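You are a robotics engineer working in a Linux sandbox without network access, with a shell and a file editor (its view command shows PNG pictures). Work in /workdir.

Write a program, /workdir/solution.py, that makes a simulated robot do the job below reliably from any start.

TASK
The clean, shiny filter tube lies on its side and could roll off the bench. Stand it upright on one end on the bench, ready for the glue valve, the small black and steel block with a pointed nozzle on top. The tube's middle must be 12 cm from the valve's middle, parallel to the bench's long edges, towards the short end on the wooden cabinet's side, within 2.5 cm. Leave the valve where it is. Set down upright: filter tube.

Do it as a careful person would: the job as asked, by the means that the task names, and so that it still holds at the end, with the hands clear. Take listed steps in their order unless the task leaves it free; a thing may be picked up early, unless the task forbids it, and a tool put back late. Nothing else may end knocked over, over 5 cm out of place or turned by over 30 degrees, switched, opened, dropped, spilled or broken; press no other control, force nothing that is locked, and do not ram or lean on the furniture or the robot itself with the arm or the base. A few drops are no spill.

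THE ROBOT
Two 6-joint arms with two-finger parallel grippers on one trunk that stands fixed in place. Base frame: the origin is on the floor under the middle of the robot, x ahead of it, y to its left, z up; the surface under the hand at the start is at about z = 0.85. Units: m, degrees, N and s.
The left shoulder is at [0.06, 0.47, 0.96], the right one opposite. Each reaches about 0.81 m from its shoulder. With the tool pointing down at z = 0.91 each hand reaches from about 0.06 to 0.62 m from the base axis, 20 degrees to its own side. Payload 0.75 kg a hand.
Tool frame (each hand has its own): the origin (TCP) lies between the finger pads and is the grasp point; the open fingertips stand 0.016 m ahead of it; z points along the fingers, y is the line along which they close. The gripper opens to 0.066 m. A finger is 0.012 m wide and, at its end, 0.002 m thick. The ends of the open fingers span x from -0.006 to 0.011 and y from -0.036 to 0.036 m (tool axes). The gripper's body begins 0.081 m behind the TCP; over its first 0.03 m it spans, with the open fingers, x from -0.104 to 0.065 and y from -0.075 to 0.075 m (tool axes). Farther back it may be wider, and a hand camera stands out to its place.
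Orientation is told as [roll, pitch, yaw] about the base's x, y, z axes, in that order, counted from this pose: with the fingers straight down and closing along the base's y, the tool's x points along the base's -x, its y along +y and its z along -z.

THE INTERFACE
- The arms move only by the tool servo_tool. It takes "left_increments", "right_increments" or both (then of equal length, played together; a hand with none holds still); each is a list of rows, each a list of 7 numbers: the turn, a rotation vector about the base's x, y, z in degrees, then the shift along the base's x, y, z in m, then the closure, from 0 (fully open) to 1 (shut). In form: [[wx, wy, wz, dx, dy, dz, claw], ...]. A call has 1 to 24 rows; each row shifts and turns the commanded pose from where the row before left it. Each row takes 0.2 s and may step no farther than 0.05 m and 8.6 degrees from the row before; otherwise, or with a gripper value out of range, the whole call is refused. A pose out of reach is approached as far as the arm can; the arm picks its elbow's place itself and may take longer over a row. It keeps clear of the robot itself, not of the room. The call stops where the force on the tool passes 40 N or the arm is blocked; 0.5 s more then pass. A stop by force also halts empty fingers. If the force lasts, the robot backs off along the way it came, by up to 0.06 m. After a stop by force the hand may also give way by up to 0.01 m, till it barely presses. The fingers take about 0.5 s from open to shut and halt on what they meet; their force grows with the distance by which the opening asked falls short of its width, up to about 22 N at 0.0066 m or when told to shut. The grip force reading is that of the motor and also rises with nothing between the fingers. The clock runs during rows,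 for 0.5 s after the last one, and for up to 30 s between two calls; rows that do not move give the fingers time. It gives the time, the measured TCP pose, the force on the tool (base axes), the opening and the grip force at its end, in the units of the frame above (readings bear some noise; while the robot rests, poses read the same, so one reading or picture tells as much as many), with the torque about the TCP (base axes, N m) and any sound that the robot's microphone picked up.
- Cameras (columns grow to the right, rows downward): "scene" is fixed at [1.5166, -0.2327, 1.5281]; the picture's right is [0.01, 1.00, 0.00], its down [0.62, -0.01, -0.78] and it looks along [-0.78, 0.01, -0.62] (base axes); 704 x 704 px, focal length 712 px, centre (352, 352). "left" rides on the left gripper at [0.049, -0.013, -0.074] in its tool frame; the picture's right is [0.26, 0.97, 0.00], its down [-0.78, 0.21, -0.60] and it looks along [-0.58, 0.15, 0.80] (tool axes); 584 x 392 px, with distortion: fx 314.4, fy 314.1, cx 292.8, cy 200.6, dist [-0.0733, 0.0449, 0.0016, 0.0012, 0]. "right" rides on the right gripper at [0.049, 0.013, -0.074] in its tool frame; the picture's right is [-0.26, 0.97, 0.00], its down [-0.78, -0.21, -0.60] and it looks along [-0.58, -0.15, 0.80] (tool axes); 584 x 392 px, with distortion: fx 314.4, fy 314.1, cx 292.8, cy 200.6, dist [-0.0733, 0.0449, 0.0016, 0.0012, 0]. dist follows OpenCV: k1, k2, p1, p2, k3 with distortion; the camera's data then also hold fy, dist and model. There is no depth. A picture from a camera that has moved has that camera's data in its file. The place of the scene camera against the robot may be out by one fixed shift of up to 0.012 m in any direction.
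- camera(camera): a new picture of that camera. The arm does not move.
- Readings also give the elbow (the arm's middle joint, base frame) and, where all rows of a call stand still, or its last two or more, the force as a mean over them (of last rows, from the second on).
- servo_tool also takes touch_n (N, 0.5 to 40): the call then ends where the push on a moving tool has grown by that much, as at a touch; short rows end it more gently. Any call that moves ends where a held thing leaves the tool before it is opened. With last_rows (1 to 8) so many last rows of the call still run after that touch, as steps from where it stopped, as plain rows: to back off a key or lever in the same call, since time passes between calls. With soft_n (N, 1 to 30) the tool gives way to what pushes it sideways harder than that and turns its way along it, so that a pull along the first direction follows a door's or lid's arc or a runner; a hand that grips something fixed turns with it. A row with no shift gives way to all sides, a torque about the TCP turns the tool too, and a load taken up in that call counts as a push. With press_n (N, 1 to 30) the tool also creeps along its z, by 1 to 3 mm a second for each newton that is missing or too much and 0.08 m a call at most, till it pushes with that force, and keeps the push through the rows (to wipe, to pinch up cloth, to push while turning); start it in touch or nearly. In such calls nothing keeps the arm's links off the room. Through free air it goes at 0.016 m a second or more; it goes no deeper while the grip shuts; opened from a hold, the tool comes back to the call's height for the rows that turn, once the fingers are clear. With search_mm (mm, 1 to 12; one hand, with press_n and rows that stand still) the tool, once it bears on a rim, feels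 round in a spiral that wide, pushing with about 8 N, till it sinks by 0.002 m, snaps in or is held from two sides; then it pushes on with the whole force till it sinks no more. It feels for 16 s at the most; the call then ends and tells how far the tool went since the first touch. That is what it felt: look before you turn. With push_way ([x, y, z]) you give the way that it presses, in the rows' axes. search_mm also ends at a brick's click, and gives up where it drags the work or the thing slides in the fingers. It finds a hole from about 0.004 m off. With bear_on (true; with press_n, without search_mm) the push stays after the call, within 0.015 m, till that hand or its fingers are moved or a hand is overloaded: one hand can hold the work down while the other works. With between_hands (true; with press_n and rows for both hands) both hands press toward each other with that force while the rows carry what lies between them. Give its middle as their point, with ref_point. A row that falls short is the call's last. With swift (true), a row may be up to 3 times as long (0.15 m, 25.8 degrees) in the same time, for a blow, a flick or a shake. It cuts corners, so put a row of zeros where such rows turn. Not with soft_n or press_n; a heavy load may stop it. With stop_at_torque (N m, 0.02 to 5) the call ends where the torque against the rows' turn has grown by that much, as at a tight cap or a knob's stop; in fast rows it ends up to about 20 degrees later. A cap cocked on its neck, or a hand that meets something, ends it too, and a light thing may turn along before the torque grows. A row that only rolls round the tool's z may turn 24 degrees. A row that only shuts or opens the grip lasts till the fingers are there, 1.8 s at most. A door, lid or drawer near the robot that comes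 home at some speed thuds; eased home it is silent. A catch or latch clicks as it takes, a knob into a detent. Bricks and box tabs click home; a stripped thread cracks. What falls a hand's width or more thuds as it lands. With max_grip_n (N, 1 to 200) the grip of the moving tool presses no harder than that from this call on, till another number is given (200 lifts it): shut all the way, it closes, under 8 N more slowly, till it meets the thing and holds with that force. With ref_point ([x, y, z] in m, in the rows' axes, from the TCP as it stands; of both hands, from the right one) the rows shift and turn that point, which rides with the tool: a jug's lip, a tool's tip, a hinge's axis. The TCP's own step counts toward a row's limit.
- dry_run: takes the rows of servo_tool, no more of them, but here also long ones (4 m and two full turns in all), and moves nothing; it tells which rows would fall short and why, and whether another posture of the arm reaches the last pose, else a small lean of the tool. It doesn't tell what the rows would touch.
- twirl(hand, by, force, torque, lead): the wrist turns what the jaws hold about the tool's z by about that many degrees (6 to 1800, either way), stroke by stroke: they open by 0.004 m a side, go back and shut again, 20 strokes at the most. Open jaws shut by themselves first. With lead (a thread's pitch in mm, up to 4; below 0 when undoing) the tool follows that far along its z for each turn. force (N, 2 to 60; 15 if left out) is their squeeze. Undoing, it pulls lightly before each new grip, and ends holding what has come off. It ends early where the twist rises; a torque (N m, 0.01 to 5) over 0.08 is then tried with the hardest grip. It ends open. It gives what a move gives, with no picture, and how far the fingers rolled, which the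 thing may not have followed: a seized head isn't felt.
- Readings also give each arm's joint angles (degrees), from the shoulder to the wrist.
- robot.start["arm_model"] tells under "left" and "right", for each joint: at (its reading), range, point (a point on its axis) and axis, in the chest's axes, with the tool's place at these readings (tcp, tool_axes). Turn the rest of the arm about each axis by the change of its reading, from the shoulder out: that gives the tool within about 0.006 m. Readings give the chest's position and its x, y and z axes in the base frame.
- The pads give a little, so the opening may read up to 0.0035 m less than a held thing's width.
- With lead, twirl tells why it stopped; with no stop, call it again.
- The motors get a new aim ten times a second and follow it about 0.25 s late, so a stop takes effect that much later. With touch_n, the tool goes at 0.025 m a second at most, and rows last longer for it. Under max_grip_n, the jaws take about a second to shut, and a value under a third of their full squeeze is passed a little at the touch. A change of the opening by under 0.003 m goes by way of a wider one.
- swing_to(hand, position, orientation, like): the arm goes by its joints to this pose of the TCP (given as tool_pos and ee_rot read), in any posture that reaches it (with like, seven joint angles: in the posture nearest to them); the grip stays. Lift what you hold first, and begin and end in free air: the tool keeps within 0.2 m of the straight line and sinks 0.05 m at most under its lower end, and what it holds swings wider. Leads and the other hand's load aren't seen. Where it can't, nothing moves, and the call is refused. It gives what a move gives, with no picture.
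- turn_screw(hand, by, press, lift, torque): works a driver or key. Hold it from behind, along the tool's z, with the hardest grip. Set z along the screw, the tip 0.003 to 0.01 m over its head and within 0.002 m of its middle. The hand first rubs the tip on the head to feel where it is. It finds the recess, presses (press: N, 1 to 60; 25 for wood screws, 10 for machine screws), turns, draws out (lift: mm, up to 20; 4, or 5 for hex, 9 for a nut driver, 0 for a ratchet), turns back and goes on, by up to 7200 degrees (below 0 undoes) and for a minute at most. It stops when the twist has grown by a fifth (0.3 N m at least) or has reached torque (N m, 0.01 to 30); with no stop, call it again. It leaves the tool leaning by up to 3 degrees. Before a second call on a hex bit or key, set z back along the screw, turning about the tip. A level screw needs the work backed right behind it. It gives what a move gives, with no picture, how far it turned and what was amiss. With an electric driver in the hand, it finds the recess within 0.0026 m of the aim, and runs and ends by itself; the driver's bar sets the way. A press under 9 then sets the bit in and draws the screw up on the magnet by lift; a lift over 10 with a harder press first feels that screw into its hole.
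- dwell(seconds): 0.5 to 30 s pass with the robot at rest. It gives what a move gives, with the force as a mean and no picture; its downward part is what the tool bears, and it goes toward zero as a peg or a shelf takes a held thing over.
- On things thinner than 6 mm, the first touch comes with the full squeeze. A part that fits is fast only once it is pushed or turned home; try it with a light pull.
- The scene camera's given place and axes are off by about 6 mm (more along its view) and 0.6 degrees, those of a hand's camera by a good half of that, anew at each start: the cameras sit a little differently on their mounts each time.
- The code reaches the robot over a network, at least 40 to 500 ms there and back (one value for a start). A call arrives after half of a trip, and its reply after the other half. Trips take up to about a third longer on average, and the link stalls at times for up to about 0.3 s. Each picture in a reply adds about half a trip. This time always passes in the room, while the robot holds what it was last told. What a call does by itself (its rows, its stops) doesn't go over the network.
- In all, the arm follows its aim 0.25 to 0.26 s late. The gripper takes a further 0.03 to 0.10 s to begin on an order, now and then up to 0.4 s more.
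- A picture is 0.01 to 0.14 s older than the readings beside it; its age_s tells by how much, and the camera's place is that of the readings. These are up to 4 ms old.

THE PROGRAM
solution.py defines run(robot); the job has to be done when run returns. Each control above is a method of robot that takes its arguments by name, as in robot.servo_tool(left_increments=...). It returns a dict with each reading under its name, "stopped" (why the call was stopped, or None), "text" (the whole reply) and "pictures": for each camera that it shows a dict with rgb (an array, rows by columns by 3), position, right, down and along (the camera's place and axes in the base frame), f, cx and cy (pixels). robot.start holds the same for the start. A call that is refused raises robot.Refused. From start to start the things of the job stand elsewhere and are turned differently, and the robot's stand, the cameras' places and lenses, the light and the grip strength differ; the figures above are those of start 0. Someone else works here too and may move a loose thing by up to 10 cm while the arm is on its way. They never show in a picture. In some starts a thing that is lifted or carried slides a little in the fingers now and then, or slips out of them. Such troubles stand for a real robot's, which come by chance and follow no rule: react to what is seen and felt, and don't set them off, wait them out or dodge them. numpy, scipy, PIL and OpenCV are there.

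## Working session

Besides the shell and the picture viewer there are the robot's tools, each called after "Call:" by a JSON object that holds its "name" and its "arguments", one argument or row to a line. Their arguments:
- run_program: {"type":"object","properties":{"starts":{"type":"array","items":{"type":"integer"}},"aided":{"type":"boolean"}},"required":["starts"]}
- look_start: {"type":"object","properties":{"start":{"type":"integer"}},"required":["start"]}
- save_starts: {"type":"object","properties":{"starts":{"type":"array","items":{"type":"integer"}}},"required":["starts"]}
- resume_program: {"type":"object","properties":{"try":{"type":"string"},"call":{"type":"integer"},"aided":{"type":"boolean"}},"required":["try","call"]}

Start 0 reads:
t: 0.0
left_tool_pos: [0.3308, 0.1275, 1.0356]
left_ee_rot: [0.5, 0.4, -0.1]
left_wrist_force: [-0.4, 0.1, 0.5]
left_wrist_torque: [0.02, 0.02, 0.01]
left_gripper_width: 0.0662
left_finger_force: 0.0
left_joint angles: [51.7, 15.8, 0.0, 73.7, 0.0, 91.2, 51.6]
left_elbow: [0.1465, 0.3598, 1.2313]
right_tool_pos: [0.3402, -0.0984, 1.0345]
right_ee_rot: [-0.7, 0.4, 0.0]
right_wrist_force: [0.3, 1.1, 0.0]
right_wrist_torque: [-0.01, -0.05, -0.01]
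right_gripper_width: 0.0661
right_finger_force: 0.0
right_joint angles: [53.0, 22.2, 0.0, 64.1, -0.1, 94.5, 52.9]
right_elbow: [0.1609, -0.3366, 1.2138]
chest position: [-0.0001, 0.0001, 0.96]
chest axes: [[1.0, -0.0002, 0.0], [0.0002, 1.0, 0.0], [0.0, 0.0, 1.0]]
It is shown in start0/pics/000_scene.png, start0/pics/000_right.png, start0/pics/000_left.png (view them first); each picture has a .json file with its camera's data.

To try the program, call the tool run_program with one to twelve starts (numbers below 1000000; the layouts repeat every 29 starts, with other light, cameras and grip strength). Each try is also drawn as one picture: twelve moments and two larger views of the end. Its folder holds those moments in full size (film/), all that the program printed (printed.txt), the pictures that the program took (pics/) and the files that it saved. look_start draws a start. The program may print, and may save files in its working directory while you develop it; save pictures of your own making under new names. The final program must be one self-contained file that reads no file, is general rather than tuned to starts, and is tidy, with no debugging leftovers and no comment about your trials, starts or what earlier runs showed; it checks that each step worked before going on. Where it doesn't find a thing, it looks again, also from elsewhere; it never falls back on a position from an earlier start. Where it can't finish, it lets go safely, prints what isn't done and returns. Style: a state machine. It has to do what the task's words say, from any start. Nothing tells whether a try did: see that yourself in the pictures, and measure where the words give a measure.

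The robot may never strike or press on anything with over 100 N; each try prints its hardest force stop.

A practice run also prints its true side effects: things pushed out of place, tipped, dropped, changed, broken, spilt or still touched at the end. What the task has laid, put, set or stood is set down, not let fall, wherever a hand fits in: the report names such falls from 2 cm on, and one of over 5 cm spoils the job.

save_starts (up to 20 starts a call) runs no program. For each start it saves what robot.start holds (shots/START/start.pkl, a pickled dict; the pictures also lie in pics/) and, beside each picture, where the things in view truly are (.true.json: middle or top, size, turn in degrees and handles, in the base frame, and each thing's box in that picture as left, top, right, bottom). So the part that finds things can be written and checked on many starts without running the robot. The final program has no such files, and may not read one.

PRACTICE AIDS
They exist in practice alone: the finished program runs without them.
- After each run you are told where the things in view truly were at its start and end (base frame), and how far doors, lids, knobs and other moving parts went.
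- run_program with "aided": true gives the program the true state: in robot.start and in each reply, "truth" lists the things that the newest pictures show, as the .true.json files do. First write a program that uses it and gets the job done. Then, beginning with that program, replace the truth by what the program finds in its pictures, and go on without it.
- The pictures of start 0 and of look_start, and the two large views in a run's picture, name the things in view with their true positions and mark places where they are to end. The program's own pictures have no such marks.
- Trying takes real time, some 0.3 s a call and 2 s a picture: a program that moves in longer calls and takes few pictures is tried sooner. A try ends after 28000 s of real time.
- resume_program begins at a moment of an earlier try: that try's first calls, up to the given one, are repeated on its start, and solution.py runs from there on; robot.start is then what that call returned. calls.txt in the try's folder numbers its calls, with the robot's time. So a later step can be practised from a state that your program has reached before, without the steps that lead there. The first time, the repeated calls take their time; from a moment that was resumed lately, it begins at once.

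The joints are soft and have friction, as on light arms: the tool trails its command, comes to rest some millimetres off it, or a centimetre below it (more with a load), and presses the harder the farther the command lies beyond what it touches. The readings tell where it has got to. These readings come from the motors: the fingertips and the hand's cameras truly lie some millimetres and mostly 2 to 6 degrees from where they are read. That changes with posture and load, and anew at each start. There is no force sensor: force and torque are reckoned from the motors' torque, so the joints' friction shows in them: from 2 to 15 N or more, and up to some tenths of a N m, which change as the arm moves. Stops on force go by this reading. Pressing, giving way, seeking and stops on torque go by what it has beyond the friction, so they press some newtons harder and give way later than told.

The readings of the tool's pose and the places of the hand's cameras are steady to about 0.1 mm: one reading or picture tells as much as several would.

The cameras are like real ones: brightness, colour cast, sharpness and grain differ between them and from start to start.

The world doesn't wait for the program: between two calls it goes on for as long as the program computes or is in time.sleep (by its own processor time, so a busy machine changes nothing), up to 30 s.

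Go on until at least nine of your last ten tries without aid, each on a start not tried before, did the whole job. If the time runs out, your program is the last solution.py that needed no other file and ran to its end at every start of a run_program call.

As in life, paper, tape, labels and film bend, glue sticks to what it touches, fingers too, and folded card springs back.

```bash
cd /workdir; ls -laR . | head -50; cat start0/pics/*.json; nproc; python3 -c "import cv2,scipy,numpy;print(cv2.__version__,scipy.__version__,numpy.__version__)"
```

```text
.:
total 16
drwxr-xr-x  4 agent agent 4096 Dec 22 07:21 .
drwxr-xr-x 22 root  root  4096 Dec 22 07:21 ..
drwxr-xr-x  2 agent agent 4096 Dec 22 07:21 pics
drwxr-xr-x  3 agent agent 4096 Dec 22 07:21 start0

./pics:
total 8
drwxr-xr-x 2 agent agent 4096 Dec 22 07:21 .
drwxr-xr-x 4 agent agent 4096 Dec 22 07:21 ..

./start0:
total 12
drwxr-xr-x 3 agent agent 4096 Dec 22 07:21 .
drwxr-xr-x 4 agent agent 4096 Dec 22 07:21 ..
drwxr-xr-x 2 agent agent 4096 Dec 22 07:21 pics

./start0/pics:
total 1284
drwxr-xr-x 2 agent agent   4096 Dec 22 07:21 .
drwxr-xr-x 3 agent agent   4096 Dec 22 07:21 ..
-rw-r--r-- 1 agent agent    276 Jan  1  1970 000_left.json
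-rw-r--r-- 1 agent agent 272298 Jan  1  1970 000_left.png
-rw-r--r-- 1 agent agent    277 Jan  1  1970 000_right.json
-rw-r--r-- 1 agent agent 293842 Jan  1  1970 000_right.png
-rw-r--r-- 1 agent agent    192 Jan  1  1970 000_scene.json
-rw-r--r-- 1 agent agent 722450 Jan  1  1970 000_scene.png
{"position": [0.2817, 0.1141, 1.1094], "right": [-0.2553, 0.9668, 0.0107], "down": [0.7804, 0.1995, 0.5927], "along": [0.5708, 0.1597, -0.8054], "f": 314.4, "cx": 292.8, "cy": 200.6, "fy": 314.1, "dist": [-0.0733, 0.0449, 0.0016, 0.0012, 0], "model": "radial", "age_s": 0.028}{"position": [0.2919, -0.0861, 1.108], "right": [0.2545, 0.9669, -0.0129], "down": [0.7807, -0.1975, 0.5928], "along": [0.5707, -0.161, -0.8053], "f": 314.4, "cx": 292.8, "cy": 200.6, "fy": 314.1, "dist": [-0.0733, 0.0449, 0.0016, 0.0012, 0], "model": "radial", "age_s": 0.053}{"position": [1.5166, -0.2327, 1.5281], "right": [0.0089, 1.0, 0.0], "down": [0.623, -0.0055, -0.7822], "along": [-0.7822, 0.007, -0.623], "f": 712.4, "cx": 352.0, "cy": 352.0, "age_s": 0.065}2
4.12.0 1.16.1 2.3.5
```

View /workdir/start0/pics/000_scene.png

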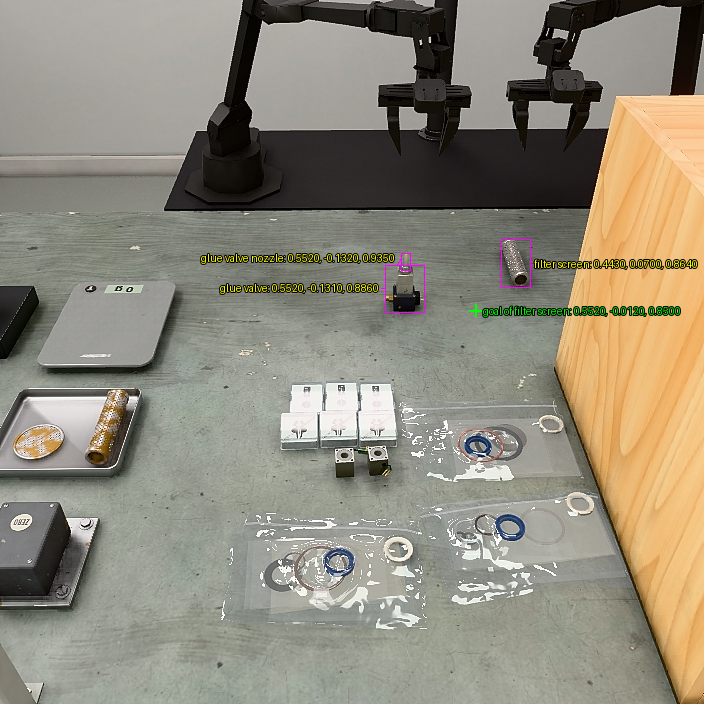

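View /workdir/start0/pics/000_right.png

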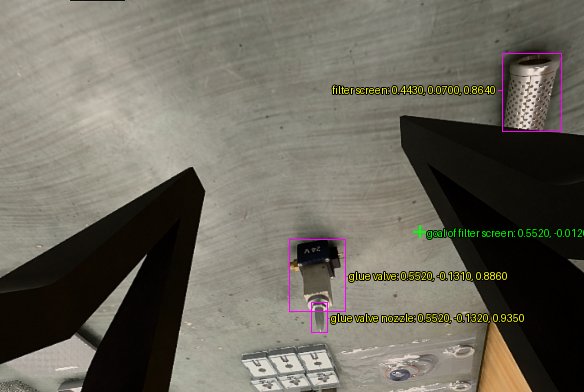

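View /workdir/start0/pics/000_left.png

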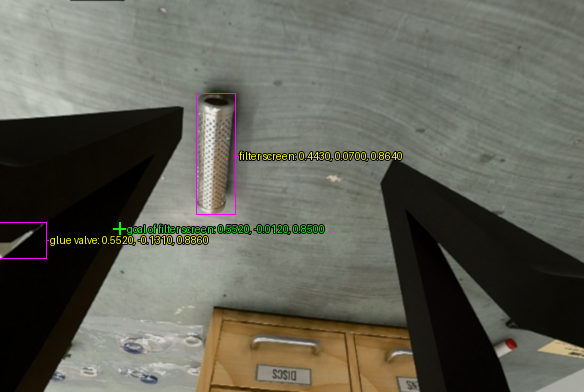

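Call:
{"name": "save_starts", "arguments": {
  "starts": [0,1,2,3,4,5,6,7,8,9,10,11,12,13,14,15,16,17,18,19]
}}

```text
shots/0: start.pkl, pics/000_scene.true.json, pics/000_right.true.json, pics/000_left.true.json
shots/1: start.pkl, pics/000_scene.true.json, pics/000_right.true.json, pics/000_left.true.json
shots/2: start.pkl, pics/000_scene.true.json, pics/000_right.true.json, pics/000_left.true.json
shots/3: start.pkl, pics/000_scene.true.json, pics/000_right.true.json, pics/000_left.true.json
shots/4: start.pkl, pics/000_scene.true.json, pics/000_right.true.json, pics/000_left.true.json
shots/5: start.pkl, pics/000_scene.true.json, pics/000_right.true.json, pics/000_left.true.json
shots/6: start.pkl, pics/000_scene.true.json, pics/000_right.true.json, pics/000_left.true.json
shots/7: start.pkl, pics/000_scene.true.json, pics/000_right.true.json, pics/000_left.true.json
shots/8: start.pkl, pics/000_scene.true.json, pics/000_right.true.json, pics/000_left.true.json
shots/9: start.pkl, pics/000_scene.true.json, pics/000_right.true.json, pics/000_left.true.json
shots/10: start.pkl, pics/000_scene.true.json, pics/000_right.true.json, pics/000_left.true.json
shots/11: start.pkl, pics/000_scene.true.json, pics/000_right.true.json, pics/000_left.true.json
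shots/12: start.pkl, pics/000_scene.true.json, pics/000_right.true.json, pics/000_left.true.json
shots/13: start.pkl, pics/000_scene.true.json, pics/000_right.true.json, pics/000_left.true.json
shots/14: start.pkl, pics/000_scene.true.json, pics/000_right.true.json, pics/000_left.true.json
shots/15: start.pkl, pics/000_scene.true.json, pics/000_right.true.json, pics/000_left.true.json
shots/16: start.pkl, pics/000_scene.true.json, pics/000_right.true.json, pics/000_left.true.json
shots/17: start.pkl, pics/000_scene.true.json, pics/000_right.true.json, pics/000_left.true.json
shots/18: start.pkl, pics/000_scene.true.json, pics/000_right.true.json, pics/000_left.true.json
shots/19: start.pkl, pics/000_scene.true.json, pics/000_right.true.json, pics/000_left.true.json
```

```bash
cd /workdir; ls shots shots/0 shots/0/pics; cat shots/0/pics/000_scene.true.json; python3 -c "
import pickle
s=pickle.load(open('shots/0/start.pkl','rb'))
for k,v in s.items():
    if k=='pictures':
        for c,p in v.items(): print(c,{a:(b if a!='rgb' else b.shape) for a,b in p.items()})
    else: print(k,repr(v))
"
```

```text
shots:
0
1
10
11
12
13
14
15
16
17
18
19
2
3
4
5
6
7
8
9

shots/0:
pics
start.pkl

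shots/0/pics:
000_left.json
000_left.png
000_left.true.json
000_right.json
000_right.png
000_right.true.json
000_scene.json
000_scene.png
000_scene.true.json
{"time_s": 0.0, "things": [{"name": "filter screen", "centre": [0.443, 0.07, 0.864], "size": [0.029, 0.029, 0.114], "yaw": -90.0, "tilt": 90, "foot_top_z": [0.847, 0.881], "box": [501, 239, 530, 287]}, {"name": "bench middle", "top": [0.8, -0.18, 0.85], "size": [0.5, 0.66], "yaw": -90.0}, {"name": "glue valve nozzle", "centre": [0.552, -0.132, 0.935], "size": [0.015, 0.013, 0.032], "yaw": -90.0, "tilt": 0, "foot_top_z": [0.918, 0.951], "box": [401, 253, 410, 270]}, {"name": "glue valve", "centre": [0.552, -0.131, 0.886], "size": [0.062, 0.035, 0.073], "yaw": -90.0, "tilt": 0, "foot_top_z": [0.85, 0.923], "box": [385, 265, 424, 312]}]}stopped None
text 't: 0.0\nleft_tool_pos: [0.3308, 0.1275, 1.0356]\nleft_ee_rot: [0.5, 0.4, -0.1]\nleft_wrist_force: [-0.4, 0.1, 0.5]\nleft_wrist_torque: [0.02, 0.02, 0.01]\nleft_gripper_width: 0.0662\nleft_finger_force: 0.0\nleft_joint angles: [51.7, 15.8, 0.0, 73.7, 0.0, 91.2, 51.6]\nleft_elbow: [0.1465, 0.3598, 1.2313]\nright_tool_pos: [0.3402, -0.0984, 1.0345]\nright_ee_rot: [-0.7, 0.4, 0.0]\nright_wrist_force: [0.3, 1.1, 0.0]\nright_wrist_torque: [-0.01, -0.05, -0.01]\nright_gripper_width: 0.0661\nright_finger_force: 0.0\nright_joint angles: [53.0, 22.2, 0.0, 64.1, -0.1, 94.5, 52.9]\nright_elbow: [0.1609, -0.3366, 1.2138]\nchest position: [-0.0001, 0.0001, 0.96]\nchest axes: [[1.0, -0.0002, 0.0], [0.0002, 1.0, 0.0], [0.0, 0.0, 1.0]]'
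t 0.0
left_tool_pos [0.3308, 0.1275, 1.0356]
left_ee_rot [0.5, 0.4, -0.1]
left_wrist_force [-0.4, 0.1, 0.5]
left_wrist_torque [0.02, 0.02, 0.01]
left_gripper_width 0.0662
left_finger_force 0.0
left_joint angles [51.7, 15.8, 0.0, 73.7, 0.0, 91.2, 51.6]
left_elbow [0.1465, 0.3598, 1.2313]
right_tool_pos [0.3402, -0.0984, 1.0345]
right_ee_rot [-0.7, 0.4, 0.0]
right_wrist_force [0.3, 1.1, 0.0]
right_wrist_torque [-0.01, -0.05, -0.01]
right_gripper_width 0.0661
right_finger_force 0.0
right_joint angles [53.0, 22.2, 0.0, 64.1, -0.1, 94.5, 52.9]
right_elbow [0.1609, -0.3366, 1.2138]
chest position [-0.0001, 0.0001, 0.96]
chest axes [[1.0, -0.0002, 0.0], [0.0002, 1.0, 0.0], [0.0, 0.0, 1.0]]
scene {'position': array([ 1.5166, -0.2327,  1.5281]), 'right': array([0.0089, 1.    , 0.    ]), 'down': array([ 0.623 , -0.0055, -0.7822]), 'along': array([-0.7822,  0.007 , -0.623 ]), 'f': 712.4, 'cx': 352.0, 'cy': 352.0, 'age_s': 0.065, 'rgb': (704, 704, 3)}
right {'position': array([ 0.2919, -0.0861,  1.108 ]), 'right': array([ 0.2545,  0.9669, -0.0129]), 'down': array([ 0.7807, -0.1975,  0.5928]), 'along': array([ 0.5707, -0.161 , -0.8053]), 'f': 314.4, 'cx': 292.8, 'cy': 200.6, 'fy': 314.1, 'dist': array([-0.0733,  0.0449,  0.0016,  0.0012,  0.    ]), 'model': 'radial', 'age_s': 0.053, 'rgb': (392, 584, 3)}
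left {'position': array([0.2817, 0.1141, 1.1094]), 'right': array([-0.2553,  0.9668,  0.0107]), 'down': array([0.7804, 0.1995, 0.5927]), 'along': array([ 0.5708,  0.1597, -0.8054]), 'f': 314.4, 'cx': 292.8, 'cy': 200.6, 'fy': 314.1, 'dist': array([-0.0733,  0.0449,  0.0016,  0.0012,  0.    ]), 'model': 'radial', 'age_s': 0.028, 'rgb': (392, 584, 3)}
arm_model {'left': {'at': [51.69, 15.77, 0.0, 73.72, -0.02, 91.17, 51.57], 'range': [[-175.0, 175.0], [-104.0, 70.0], [0.0, 0.0], [2.0, 178.0], [-175.0, 175.0], [-105.0, 126.0], [-175.0, 175.0]], 'point': [[0.06, 0.47, -0.048], [0.06, 0.47, 0.0], [0.06, 0.47, 0.0], [0.1461, 0.3611, 0.2725], [0.27, 0.2041, 0.2743], [0.332, 0.1257, 0.2752], [0.3313, 0.1266, 0.1705]], 'axis': [[0.0, 0.0, -1.0], [0.7846, 0.6199, 0.0], [0.0, 0.0, 0.0], [0.7846, 0.6199, 0.0], [-0.6199, 0.7846, -0.0089], [0.7846, 0.6199, 0.0003], [0.0069, -0.0092, 0.9999]], 'slides': [False, False, False, False, False, False, False], 'tcp': [0.3307, 0.1275, 0.0755], 'tool_axes': [[-1.0, 0.0012, 0.0061], [0.0013, 1.0, 0.0092], [-0.0061, 0.0092, -0.9999]]}, 'right': {'at': [53.04, 22.25, 0.0, 64.07, -0.06, 94.46, 52.94], 'range': [[-175.0, 175.0], [-104.0, 70.0], [0.0, 0.0], [2.0, 178.0], [-175.0, 175.0], [-105.0, 126.0], [-175.0, 175.0]], 'point': [[0.06, -0.47, -0.0481], [0.06, -0.47, 0.0], [0.06, -0.47, 0.0], [0.1614, -0.3352, 0.2551], [0.2815, -0.1757, 0.268], [0.3415, -0.096, 0.2744], [0.3407, -0.0972, 0.1696]], 'axis': [[0.0, 0.0, 1.0], [-0.799, 0.6013, 0.0], [0.0, 0.0, 0.0], [-0.799, 0.6013, 0.0], [0.6001, 0.7974, 0.0642], [-0.799, 0.6014, -0.0011], [-0.0073, -0.0116, -0.9999]], 'slides': [False, False, False, False, False, False, False], 'tcp': [0.3401, -0.0983, 0.0746], 'tool_axes': [[-1.0, -0.0007, 0.0065], [-0.0008, 0.9999, -0.0115], [-0.0065, -0.0116, -0.9999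]]}}
```

Call:
{"name": "save_starts", "arguments": {
  "starts": [20,21,22,23,24,25,26,27,28,29,30,31,32,33,34,35,36,37,38,39]
}}

```text
shots/20: start.pkl, pics/000_scene.true.json, pics/000_right.true.json, pics/000_left.true.json
shots/21: start.pkl, pics/000_scene.true.json, pics/000_right.true.json, pics/000_left.true.json
shots/22: start.pkl, pics/000_scene.true.json, pics/000_right.true.json, pics/000_left.true.json
shots/23: start.pkl, pics/000_scene.true.json, pics/000_right.true.json, pics/000_left.true.json
shots/24: start.pkl, pics/000_scene.true.json, pics/000_right.true.json, pics/000_left.true.json
shots/25: start.pkl, pics/000_scene.true.json, pics/000_right.true.json, pics/000_left.true.json
shots/26: start.pkl, pics/000_scene.true.json, pics/000_right.true.json, pics/000_left.true.json
shots/27: start.pkl, pics/000_scene.true.json, pics/000_right.true.json, pics/000_left.true.json
shots/28: start.pkl, pics/000_scene.true.json, pics/000_right.true.json, pics/000_left.true.json
shots/29: start.pkl, pics/000_scene.true.json, pics/000_right.true.json, pics/000_left.true.json
shots/30: start.pkl, pics/000_scene.true.json, pics/000_right.true.json, pics/000_left.true.json
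shots/31: start.pkl, pics/000_scene.true.json, pics/000_right.true.json, pics/000_left.true.json
shots/32: start.pkl, pics/000_scene.true.json, pics/000_right.true.json, pics/000_left.true.json
shots/33: start.pkl, pics/000_scene.true.json, pics/000_right.true.json, pics/000_left.true.json
shots/34: start.pkl, pics/000_scene.true.json, pics/000_right.true.json, pics/000_left.true.json
shots/35: start.pkl, pics/000_scene.true.json, pics/000_right.true.json, pics/000_left.true.json
shots/36: start.pkl, pics/000_scene.true.json, pics/000_right.true.json, pics/000_left.true.json
shots/37: start.pkl, pics/000_scene.true.json, pics/000_right.true.json, pics/000_left.true.json
shots/38: start.pkl, pics/000_scene.true.json, pics/000_right.true.json, pics/000_left.true.json
shots/39: start.pkl, pics/000_scene.true.json, pics/000_right.true.json, pics/000_left.true.json
```

```bash
cd /workdir; cat > tab.py <<'E'
import pickle,json,glob,os
for i in sorted(int(d) for d in os.listdir('shots')):
    s=pickle.load(open(f'shots/{i}/start.pkl','rb'))
    T={}
    for c in ['scene','left','right']:
        for t in json.load(open(f'shots/{i}/pics/000_{c}.true.json'))['things']: T.setdefault(t['name'],t)
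    f=T.get('filter screen',{});v=T.get('glue valve',{});b=T.get('bench middle',{})
    print(i,f.get('centre'),f.get('yaw'),f.get('size'),'V',v.get('centre'),v.get('yaw'),'B',b.get('top'),b.get('yaw'),'cam',s['pictures']['scene']['position'],s['pictures']['scene']['f'], [k for k in T if k not in('filter screen','glue valve','bench middle','glue valve nozzle')])
E
python3 tab.py
```

```text
0 [0.443, 0.07, 0.864] -90.0 [0.029, 0.029, 0.114] V [0.552, -0.131, 0.886] -90.0 B [0.8, -0.18, 0.85] -90.0 cam [ 1.5166 -0.2327  1.5281] 712.4 []
1 [0.443, 0.12, 0.864] -90.0 [0.029, 0.029, 0.114] V [0.492, -0.052, 0.886] -90.0 B [0.8, -0.13, 0.85] -90.0 cam [1.572  0.0038 2.0481] 928.6 []
2 [0.443, 0.12, 0.864] -90.0 [0.029, 0.029, 0.114] V [0.557, -0.107, 0.886] -90.0 B [0.8, -0.13, 0.85] -90.0 cam [ 1.1625 -1.019   1.8726] 963.2 []
3 [0.493, 0.12, 0.864] -90.0 [0.029, 0.029, 0.114] V [0.598, -0.085, 0.886] -90.0 B [0.85, -0.13, 0.85] -90.0 cam [ 1.3371 -0.6209  2.0976] 735.5 []
4 [0.493, 0.07, 0.864] -90.0 [0.029, 0.029, 0.114] V [0.603, -0.211, 0.886] -90.0 B [0.85, -0.18, 0.85] -90.0 cam [ 1.0837 -0.9894  2.0063] 924.5 []
5 [0.443, 0.12, 0.864] -90.0 [0.029, 0.029, 0.114] V [0.561, -0.093, 0.886] -90.0 B [0.8, -0.13, 0.85] -90.0 cam [ 1.4185 -0.3442  1.6252] 609.2 []
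6 [0.493, 0.12, 0.864] -90.0 [0.029, 0.029, 0.114] V [0.545, -0.117, 0.886] -90.0 B [0.85, -0.13, 0.85] -90.0 cam [ 1.3433 -0.6419  1.5734] 613.1 []
7 [0.493, 0.12, 0.864] -90.0 [0.029, 0.029, 0.114] V [0.621, -0.051, 0.886] -90.0 B [0.85, -0.13, 0.85] -90.0 cam [ 1.7967 -0.095   1.8263] 967.1 []
8 [0.443, 0.17, 0.864] -90.0 [0.029, 0.029, 0.114] V [0.483, -0.021, 0.886] -90.0 B [0.8, -0.08, 0.85] -90.0 cam [ 1.5397 -0.1623  1.505 ] 715.9 ['seals drawer']
9 [0.443, 0.17, 0.864] -90.0 [0.029, 0.029, 0.114] V [0.505, -0.164, 0.886] -90.0 B [0.8, -0.08, 0.85] -90.0 cam [ 1.3596 -1.3549  1.9419] 967.1 ['seals drawer', 'discs drawer', 'coils drawer']
10 [0.493, 0.12, 0.864] -90.0 [0.029, 0.029, 0.114] V [0.579, -0.287, 0.886] -90.0 B [0.85, -0.13, 0.85] -90.0 cam [ 1.29   -0.5978  1.6877] 564.1 ['rubber stamp', 'ink pad', 'stock card']
11 [0.443, 0.12, 0.864] -90.0 [0.029, 0.029, 0.114] V [0.615, -0.24, 0.886] -90.0 B [0.8, -0.13, 0.85] -90.0 cam [ 1.3518 -0.8908  1.8701] 858.2 []
12 [0.443, 0.12, 0.864] -90.0 [0.029, 0.029, 0.114] V [0.583, -0.112, 0.886] -90.0 B [0.8, -0.13, 0.85] -90.0 cam [ 0.9391 -0.6826  1.7842] 688.0 []
13 [0.443, 0.12, 0.864] -90.0 [0.029, 0.029, 0.114] V [0.505, -0.047, 0.886] -90.0 B [0.8, -0.13, 0.85] -90.0 cam [ 1.0502 -0.6229  1.7759] 599.4 []
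14 [0.443, 0.12, 0.864] -90.0 [0.029, 0.029, 0.114] V [0.625, -0.201, 0.886] -90.0 B [0.8, -0.13, 0.85] -90.0 cam [ 1.3285 -0.6057  1.567 ] 611.7 []
15 [0.443, 0.12, 0.864] -90.0 [0.029, 0.029, 0.114] V [0.545, -0.257, 0.886] -90.0 B [0.8, -0.13, 0.85] -90.0 cam [ 0.3801 -0.8192  1.5807] 513.2 ['rubber stamp', 'ink pad', 'stock card']
16 [0.443, 0.12, 0.864] -90.0 [0.029, 0.029, 0.114] V [0.589, -0.125, 0.886] -90.0 B [0.8, -0.13, 0.85] -90.0 cam [2.1676 0.0381 1.9122] 967.1 []
17 [0.493, 0.17, 0.864] -90.0 [0.029, 0.029, 0.114] V [0.606, -0.158, 0.886] -90.0 B [0.85, -0.08, 0.85] -90.0 cam [1.3909 0.0723 1.7238] 761.8 []
18 [0.443, 0.07, 0.864] -90.0 [0.029, 0.029, 0.114] V [0.518, -0.193, 0.886] -90.0 B [0.8, -0.18, 0.85] -90.0 cam [ 1.1054 -0.8548  1.5773] 703.0 []
19 [0.443, 0.07, 0.864] -90.0 [0.029, 0.029, 0.114] V [0.485, -0.221, 0.886] -90.0 B [0.8, -0.18, 0.85] -90.0 cam [ 0.282  -0.9444  1.4976] 536.3 []
20 [0.443, 0.12, 0.864] -90.0 [0.029, 0.029, 0.114] V [0.475, -0.093, 0.886] -90.0 B [0.8, -0.13, 0.85] -90.0 cam [ 1.4873 -0.021   1.611 ] 762.5 []
21 [0.443, 0.17, 0.864] -90.0 [0.029, 0.029, 0.114] V [0.471, -0.046, 0.886] -90.0 B [0.8, -0.08, 0.85] -90.0 cam [ 1.0788 -0.7785  1.5575] 712.4 []
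22 [0.443, 0.17, 0.864] -90.0 [0.029, 0.029, 0.114] V [0.606, -0.231, 0.886] -90.0 B [0.8, -0.08, 0.85] -90.0 cam [ 0.7086 -0.7512  1.7362] 618.0 []
23 [0.443, 0.17, 0.864] -90.0 [0.029, 0.029, 0.114] V [0.576, -0.052, 0.886] -90.0 B [0.8, -0.08, 0.85] -90.0 cam [ 1.3748 -0.3403  1.6636] 592.3 []
24 [0.443, 0.17, 0.864] -90.0 [0.029, 0.029, 0.114] V [0.545, -0.122, 0.886] -90.0 B [0.8, -0.08, 0.85] -90.0 cam [ 1.434  -0.4738  1.4909] 647.6 []
25 [0.443, 0.12, 0.864] -90.0 [0.029, 0.029, 0.114] V [0.625, -0.249, 0.886] -90.0 B [0.8, -0.13, 0.85] -90.0 cam [ 1.226  -0.7487  1.5373] 659.5 ['valve needle', 'needle case lid']
26 [0.443, 0.02, 0.864] -90.0 [0.029, 0.029, 0.114] V [0.502, -0.135, 0.886] -90.0 B [0.8, -0.23, 0.85] -90.0 cam [ 1.491  -0.0109  1.5692] 730.8 []
27 [0.493, 0.07, 0.864] -90.0 [0.029, 0.029, 0.114] V [0.523, -0.2, 0.886] -90.0 B [0.85, -0.18, 0.85] -90.0 cam [1.153  0.5941 2.0436] 741.5 []
28 [0.443, 0.12, 0.864] -90.0 [0.029, 0.029, 0.114] V [0.614, -0.193, 0.886] -90.0 B [0.8, -0.13, 0.85] -90.0 cam [0.8045 0.5677 1.7404] 562.5 []
29 [0.443, 0.07, 0.864] -90.0 [0.029, 0.029, 0.114] V [0.552, -0.131, 0.886] -90.0 B [0.8, -0.18, 0.85] -90.0 cam [ 1.316  -0.5179  1.6905] 578.5 ['seals drawer', 'ink pad', 'discs drawer']
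30 [0.443, 0.12, 0.864] -90.0 [0.029, 0.029, 0.114] V [0.492, -0.052, 0.886] -90.0 B [0.8, -0.13, 0.85] -90.0 cam [ 0.8884 -0.6594  1.8139] 684.9 []
31 [0.443, 0.12, 0.864] -90.0 [0.029, 0.029, 0.114] V [0.557, -0.107, 0.886] -90.0 B [0.8, -0.13, 0.85] -90.0 cam [0.5502 0.5355 1.7628] 788.2 []
32 [0.493, 0.12, 0.864] -90.0 [0.029, 0.029, 0.114] V [0.598, -0.085, 0.886] -90.0 B [0.85, -0.13, 0.85] -90.0 cam [ 1.346  -0.6353  1.5771] 615.1 []
33 [0.493, 0.07, 0.864] -90.0 [0.029, 0.029, 0.114] V [0.603, -0.211, 0.886] -90.0 B [0.85, -0.18, 0.85] -90.0 cam [ 1.3581 -0.7241  1.5248] 634.1 []
34 [0.443, 0.12, 0.864] -90.0 [0.029, 0.029, 0.114] V [0.561, -0.093, 0.886] -90.0 B [0.8, -0.13, 0.85] -90.0 cam [ 1.172  -0.4854  1.7926] 558.1 []
35 [0.493, 0.12, 0.864] -90.0 [0.029, 0.029, 0.114] V [0.545, -0.117, 0.886] -90.0 B [0.85, -0.13, 0.85] -90.0 cam [ 1.1307 -0.7563  1.6425] 658.0 []
36 [0.493, 0.12, 0.864] -90.0 [0.029, 0.029, 0.114] V [0.621, -0.051, 0.886] -90.0 B [0.85, -0.13, 0.85] -90.0 cam [ 1.3623 -0.3514  1.762 ] 572.6 ['ink pad', 'seals drawer', 'coils drawer']
37 [0.443, 0.17, 0.864] -90.0 [0.029, 0.029, 0.114] V [0.483, -0.021, 0.886] -90.0 B [0.8, -0.08, 0.85] -90.0 cam [ 1.3757 -0.8334  1.8524] 870.9 []
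38 [0.443, 0.17, 0.864] -90.0 [0.029, 0.029, 0.114] V [0.505, -0.164, 0.886] -90.0 B [0.8, -0.08, 0.85] -90.0 cam [ 0.7821 -0.8102  1.6518] 633.3 ['needles drawer', 'seals drawer']
39 [0.493, 0.12, 0.864] -90.0 [0.029, 0.029, 0.114] V [0.579, -0.287, 0.886] -90.0 B [0.85, -0.13, 0.85] -90.0 cam [ 1.5873 -0.8362  1.75  ] 851.6 ['rubber stamp', 'ink pad', 'stock card']
```

```bash
cd /workdir; mkdir -p v; cat > mont.py <<'E'
import pickle,cv2,numpy as np,sys
def mont(ims,cols):
    while len(ims)%cols: ims.append(np.zeros_like(ims[0]))
    return np.vstack([np.hstack(ims[i:i+cols]) for i in range(0,len(ims),cols)])
if __name__=='__main__':
  for k in range(0,40,12):
    ims=[]
    for i in range(k,min(k+12,40)):
        s=pickle.load(open(f'shots/{i}/start.pkl','rb'))
        im=cv2.resize(s['pictures']['scene']['rgb'][...,::-1],(500,500),interpolation=cv2.INTER_AREA)
        cv2.putText(im,str(i),(5,25),0,1,(0,0,255),2); ims.append(im)
    cv2.imwrite(f'v/scene{k}.png',mont(ims,4))
E
python3 mont.py
```

```text
(no output)
```

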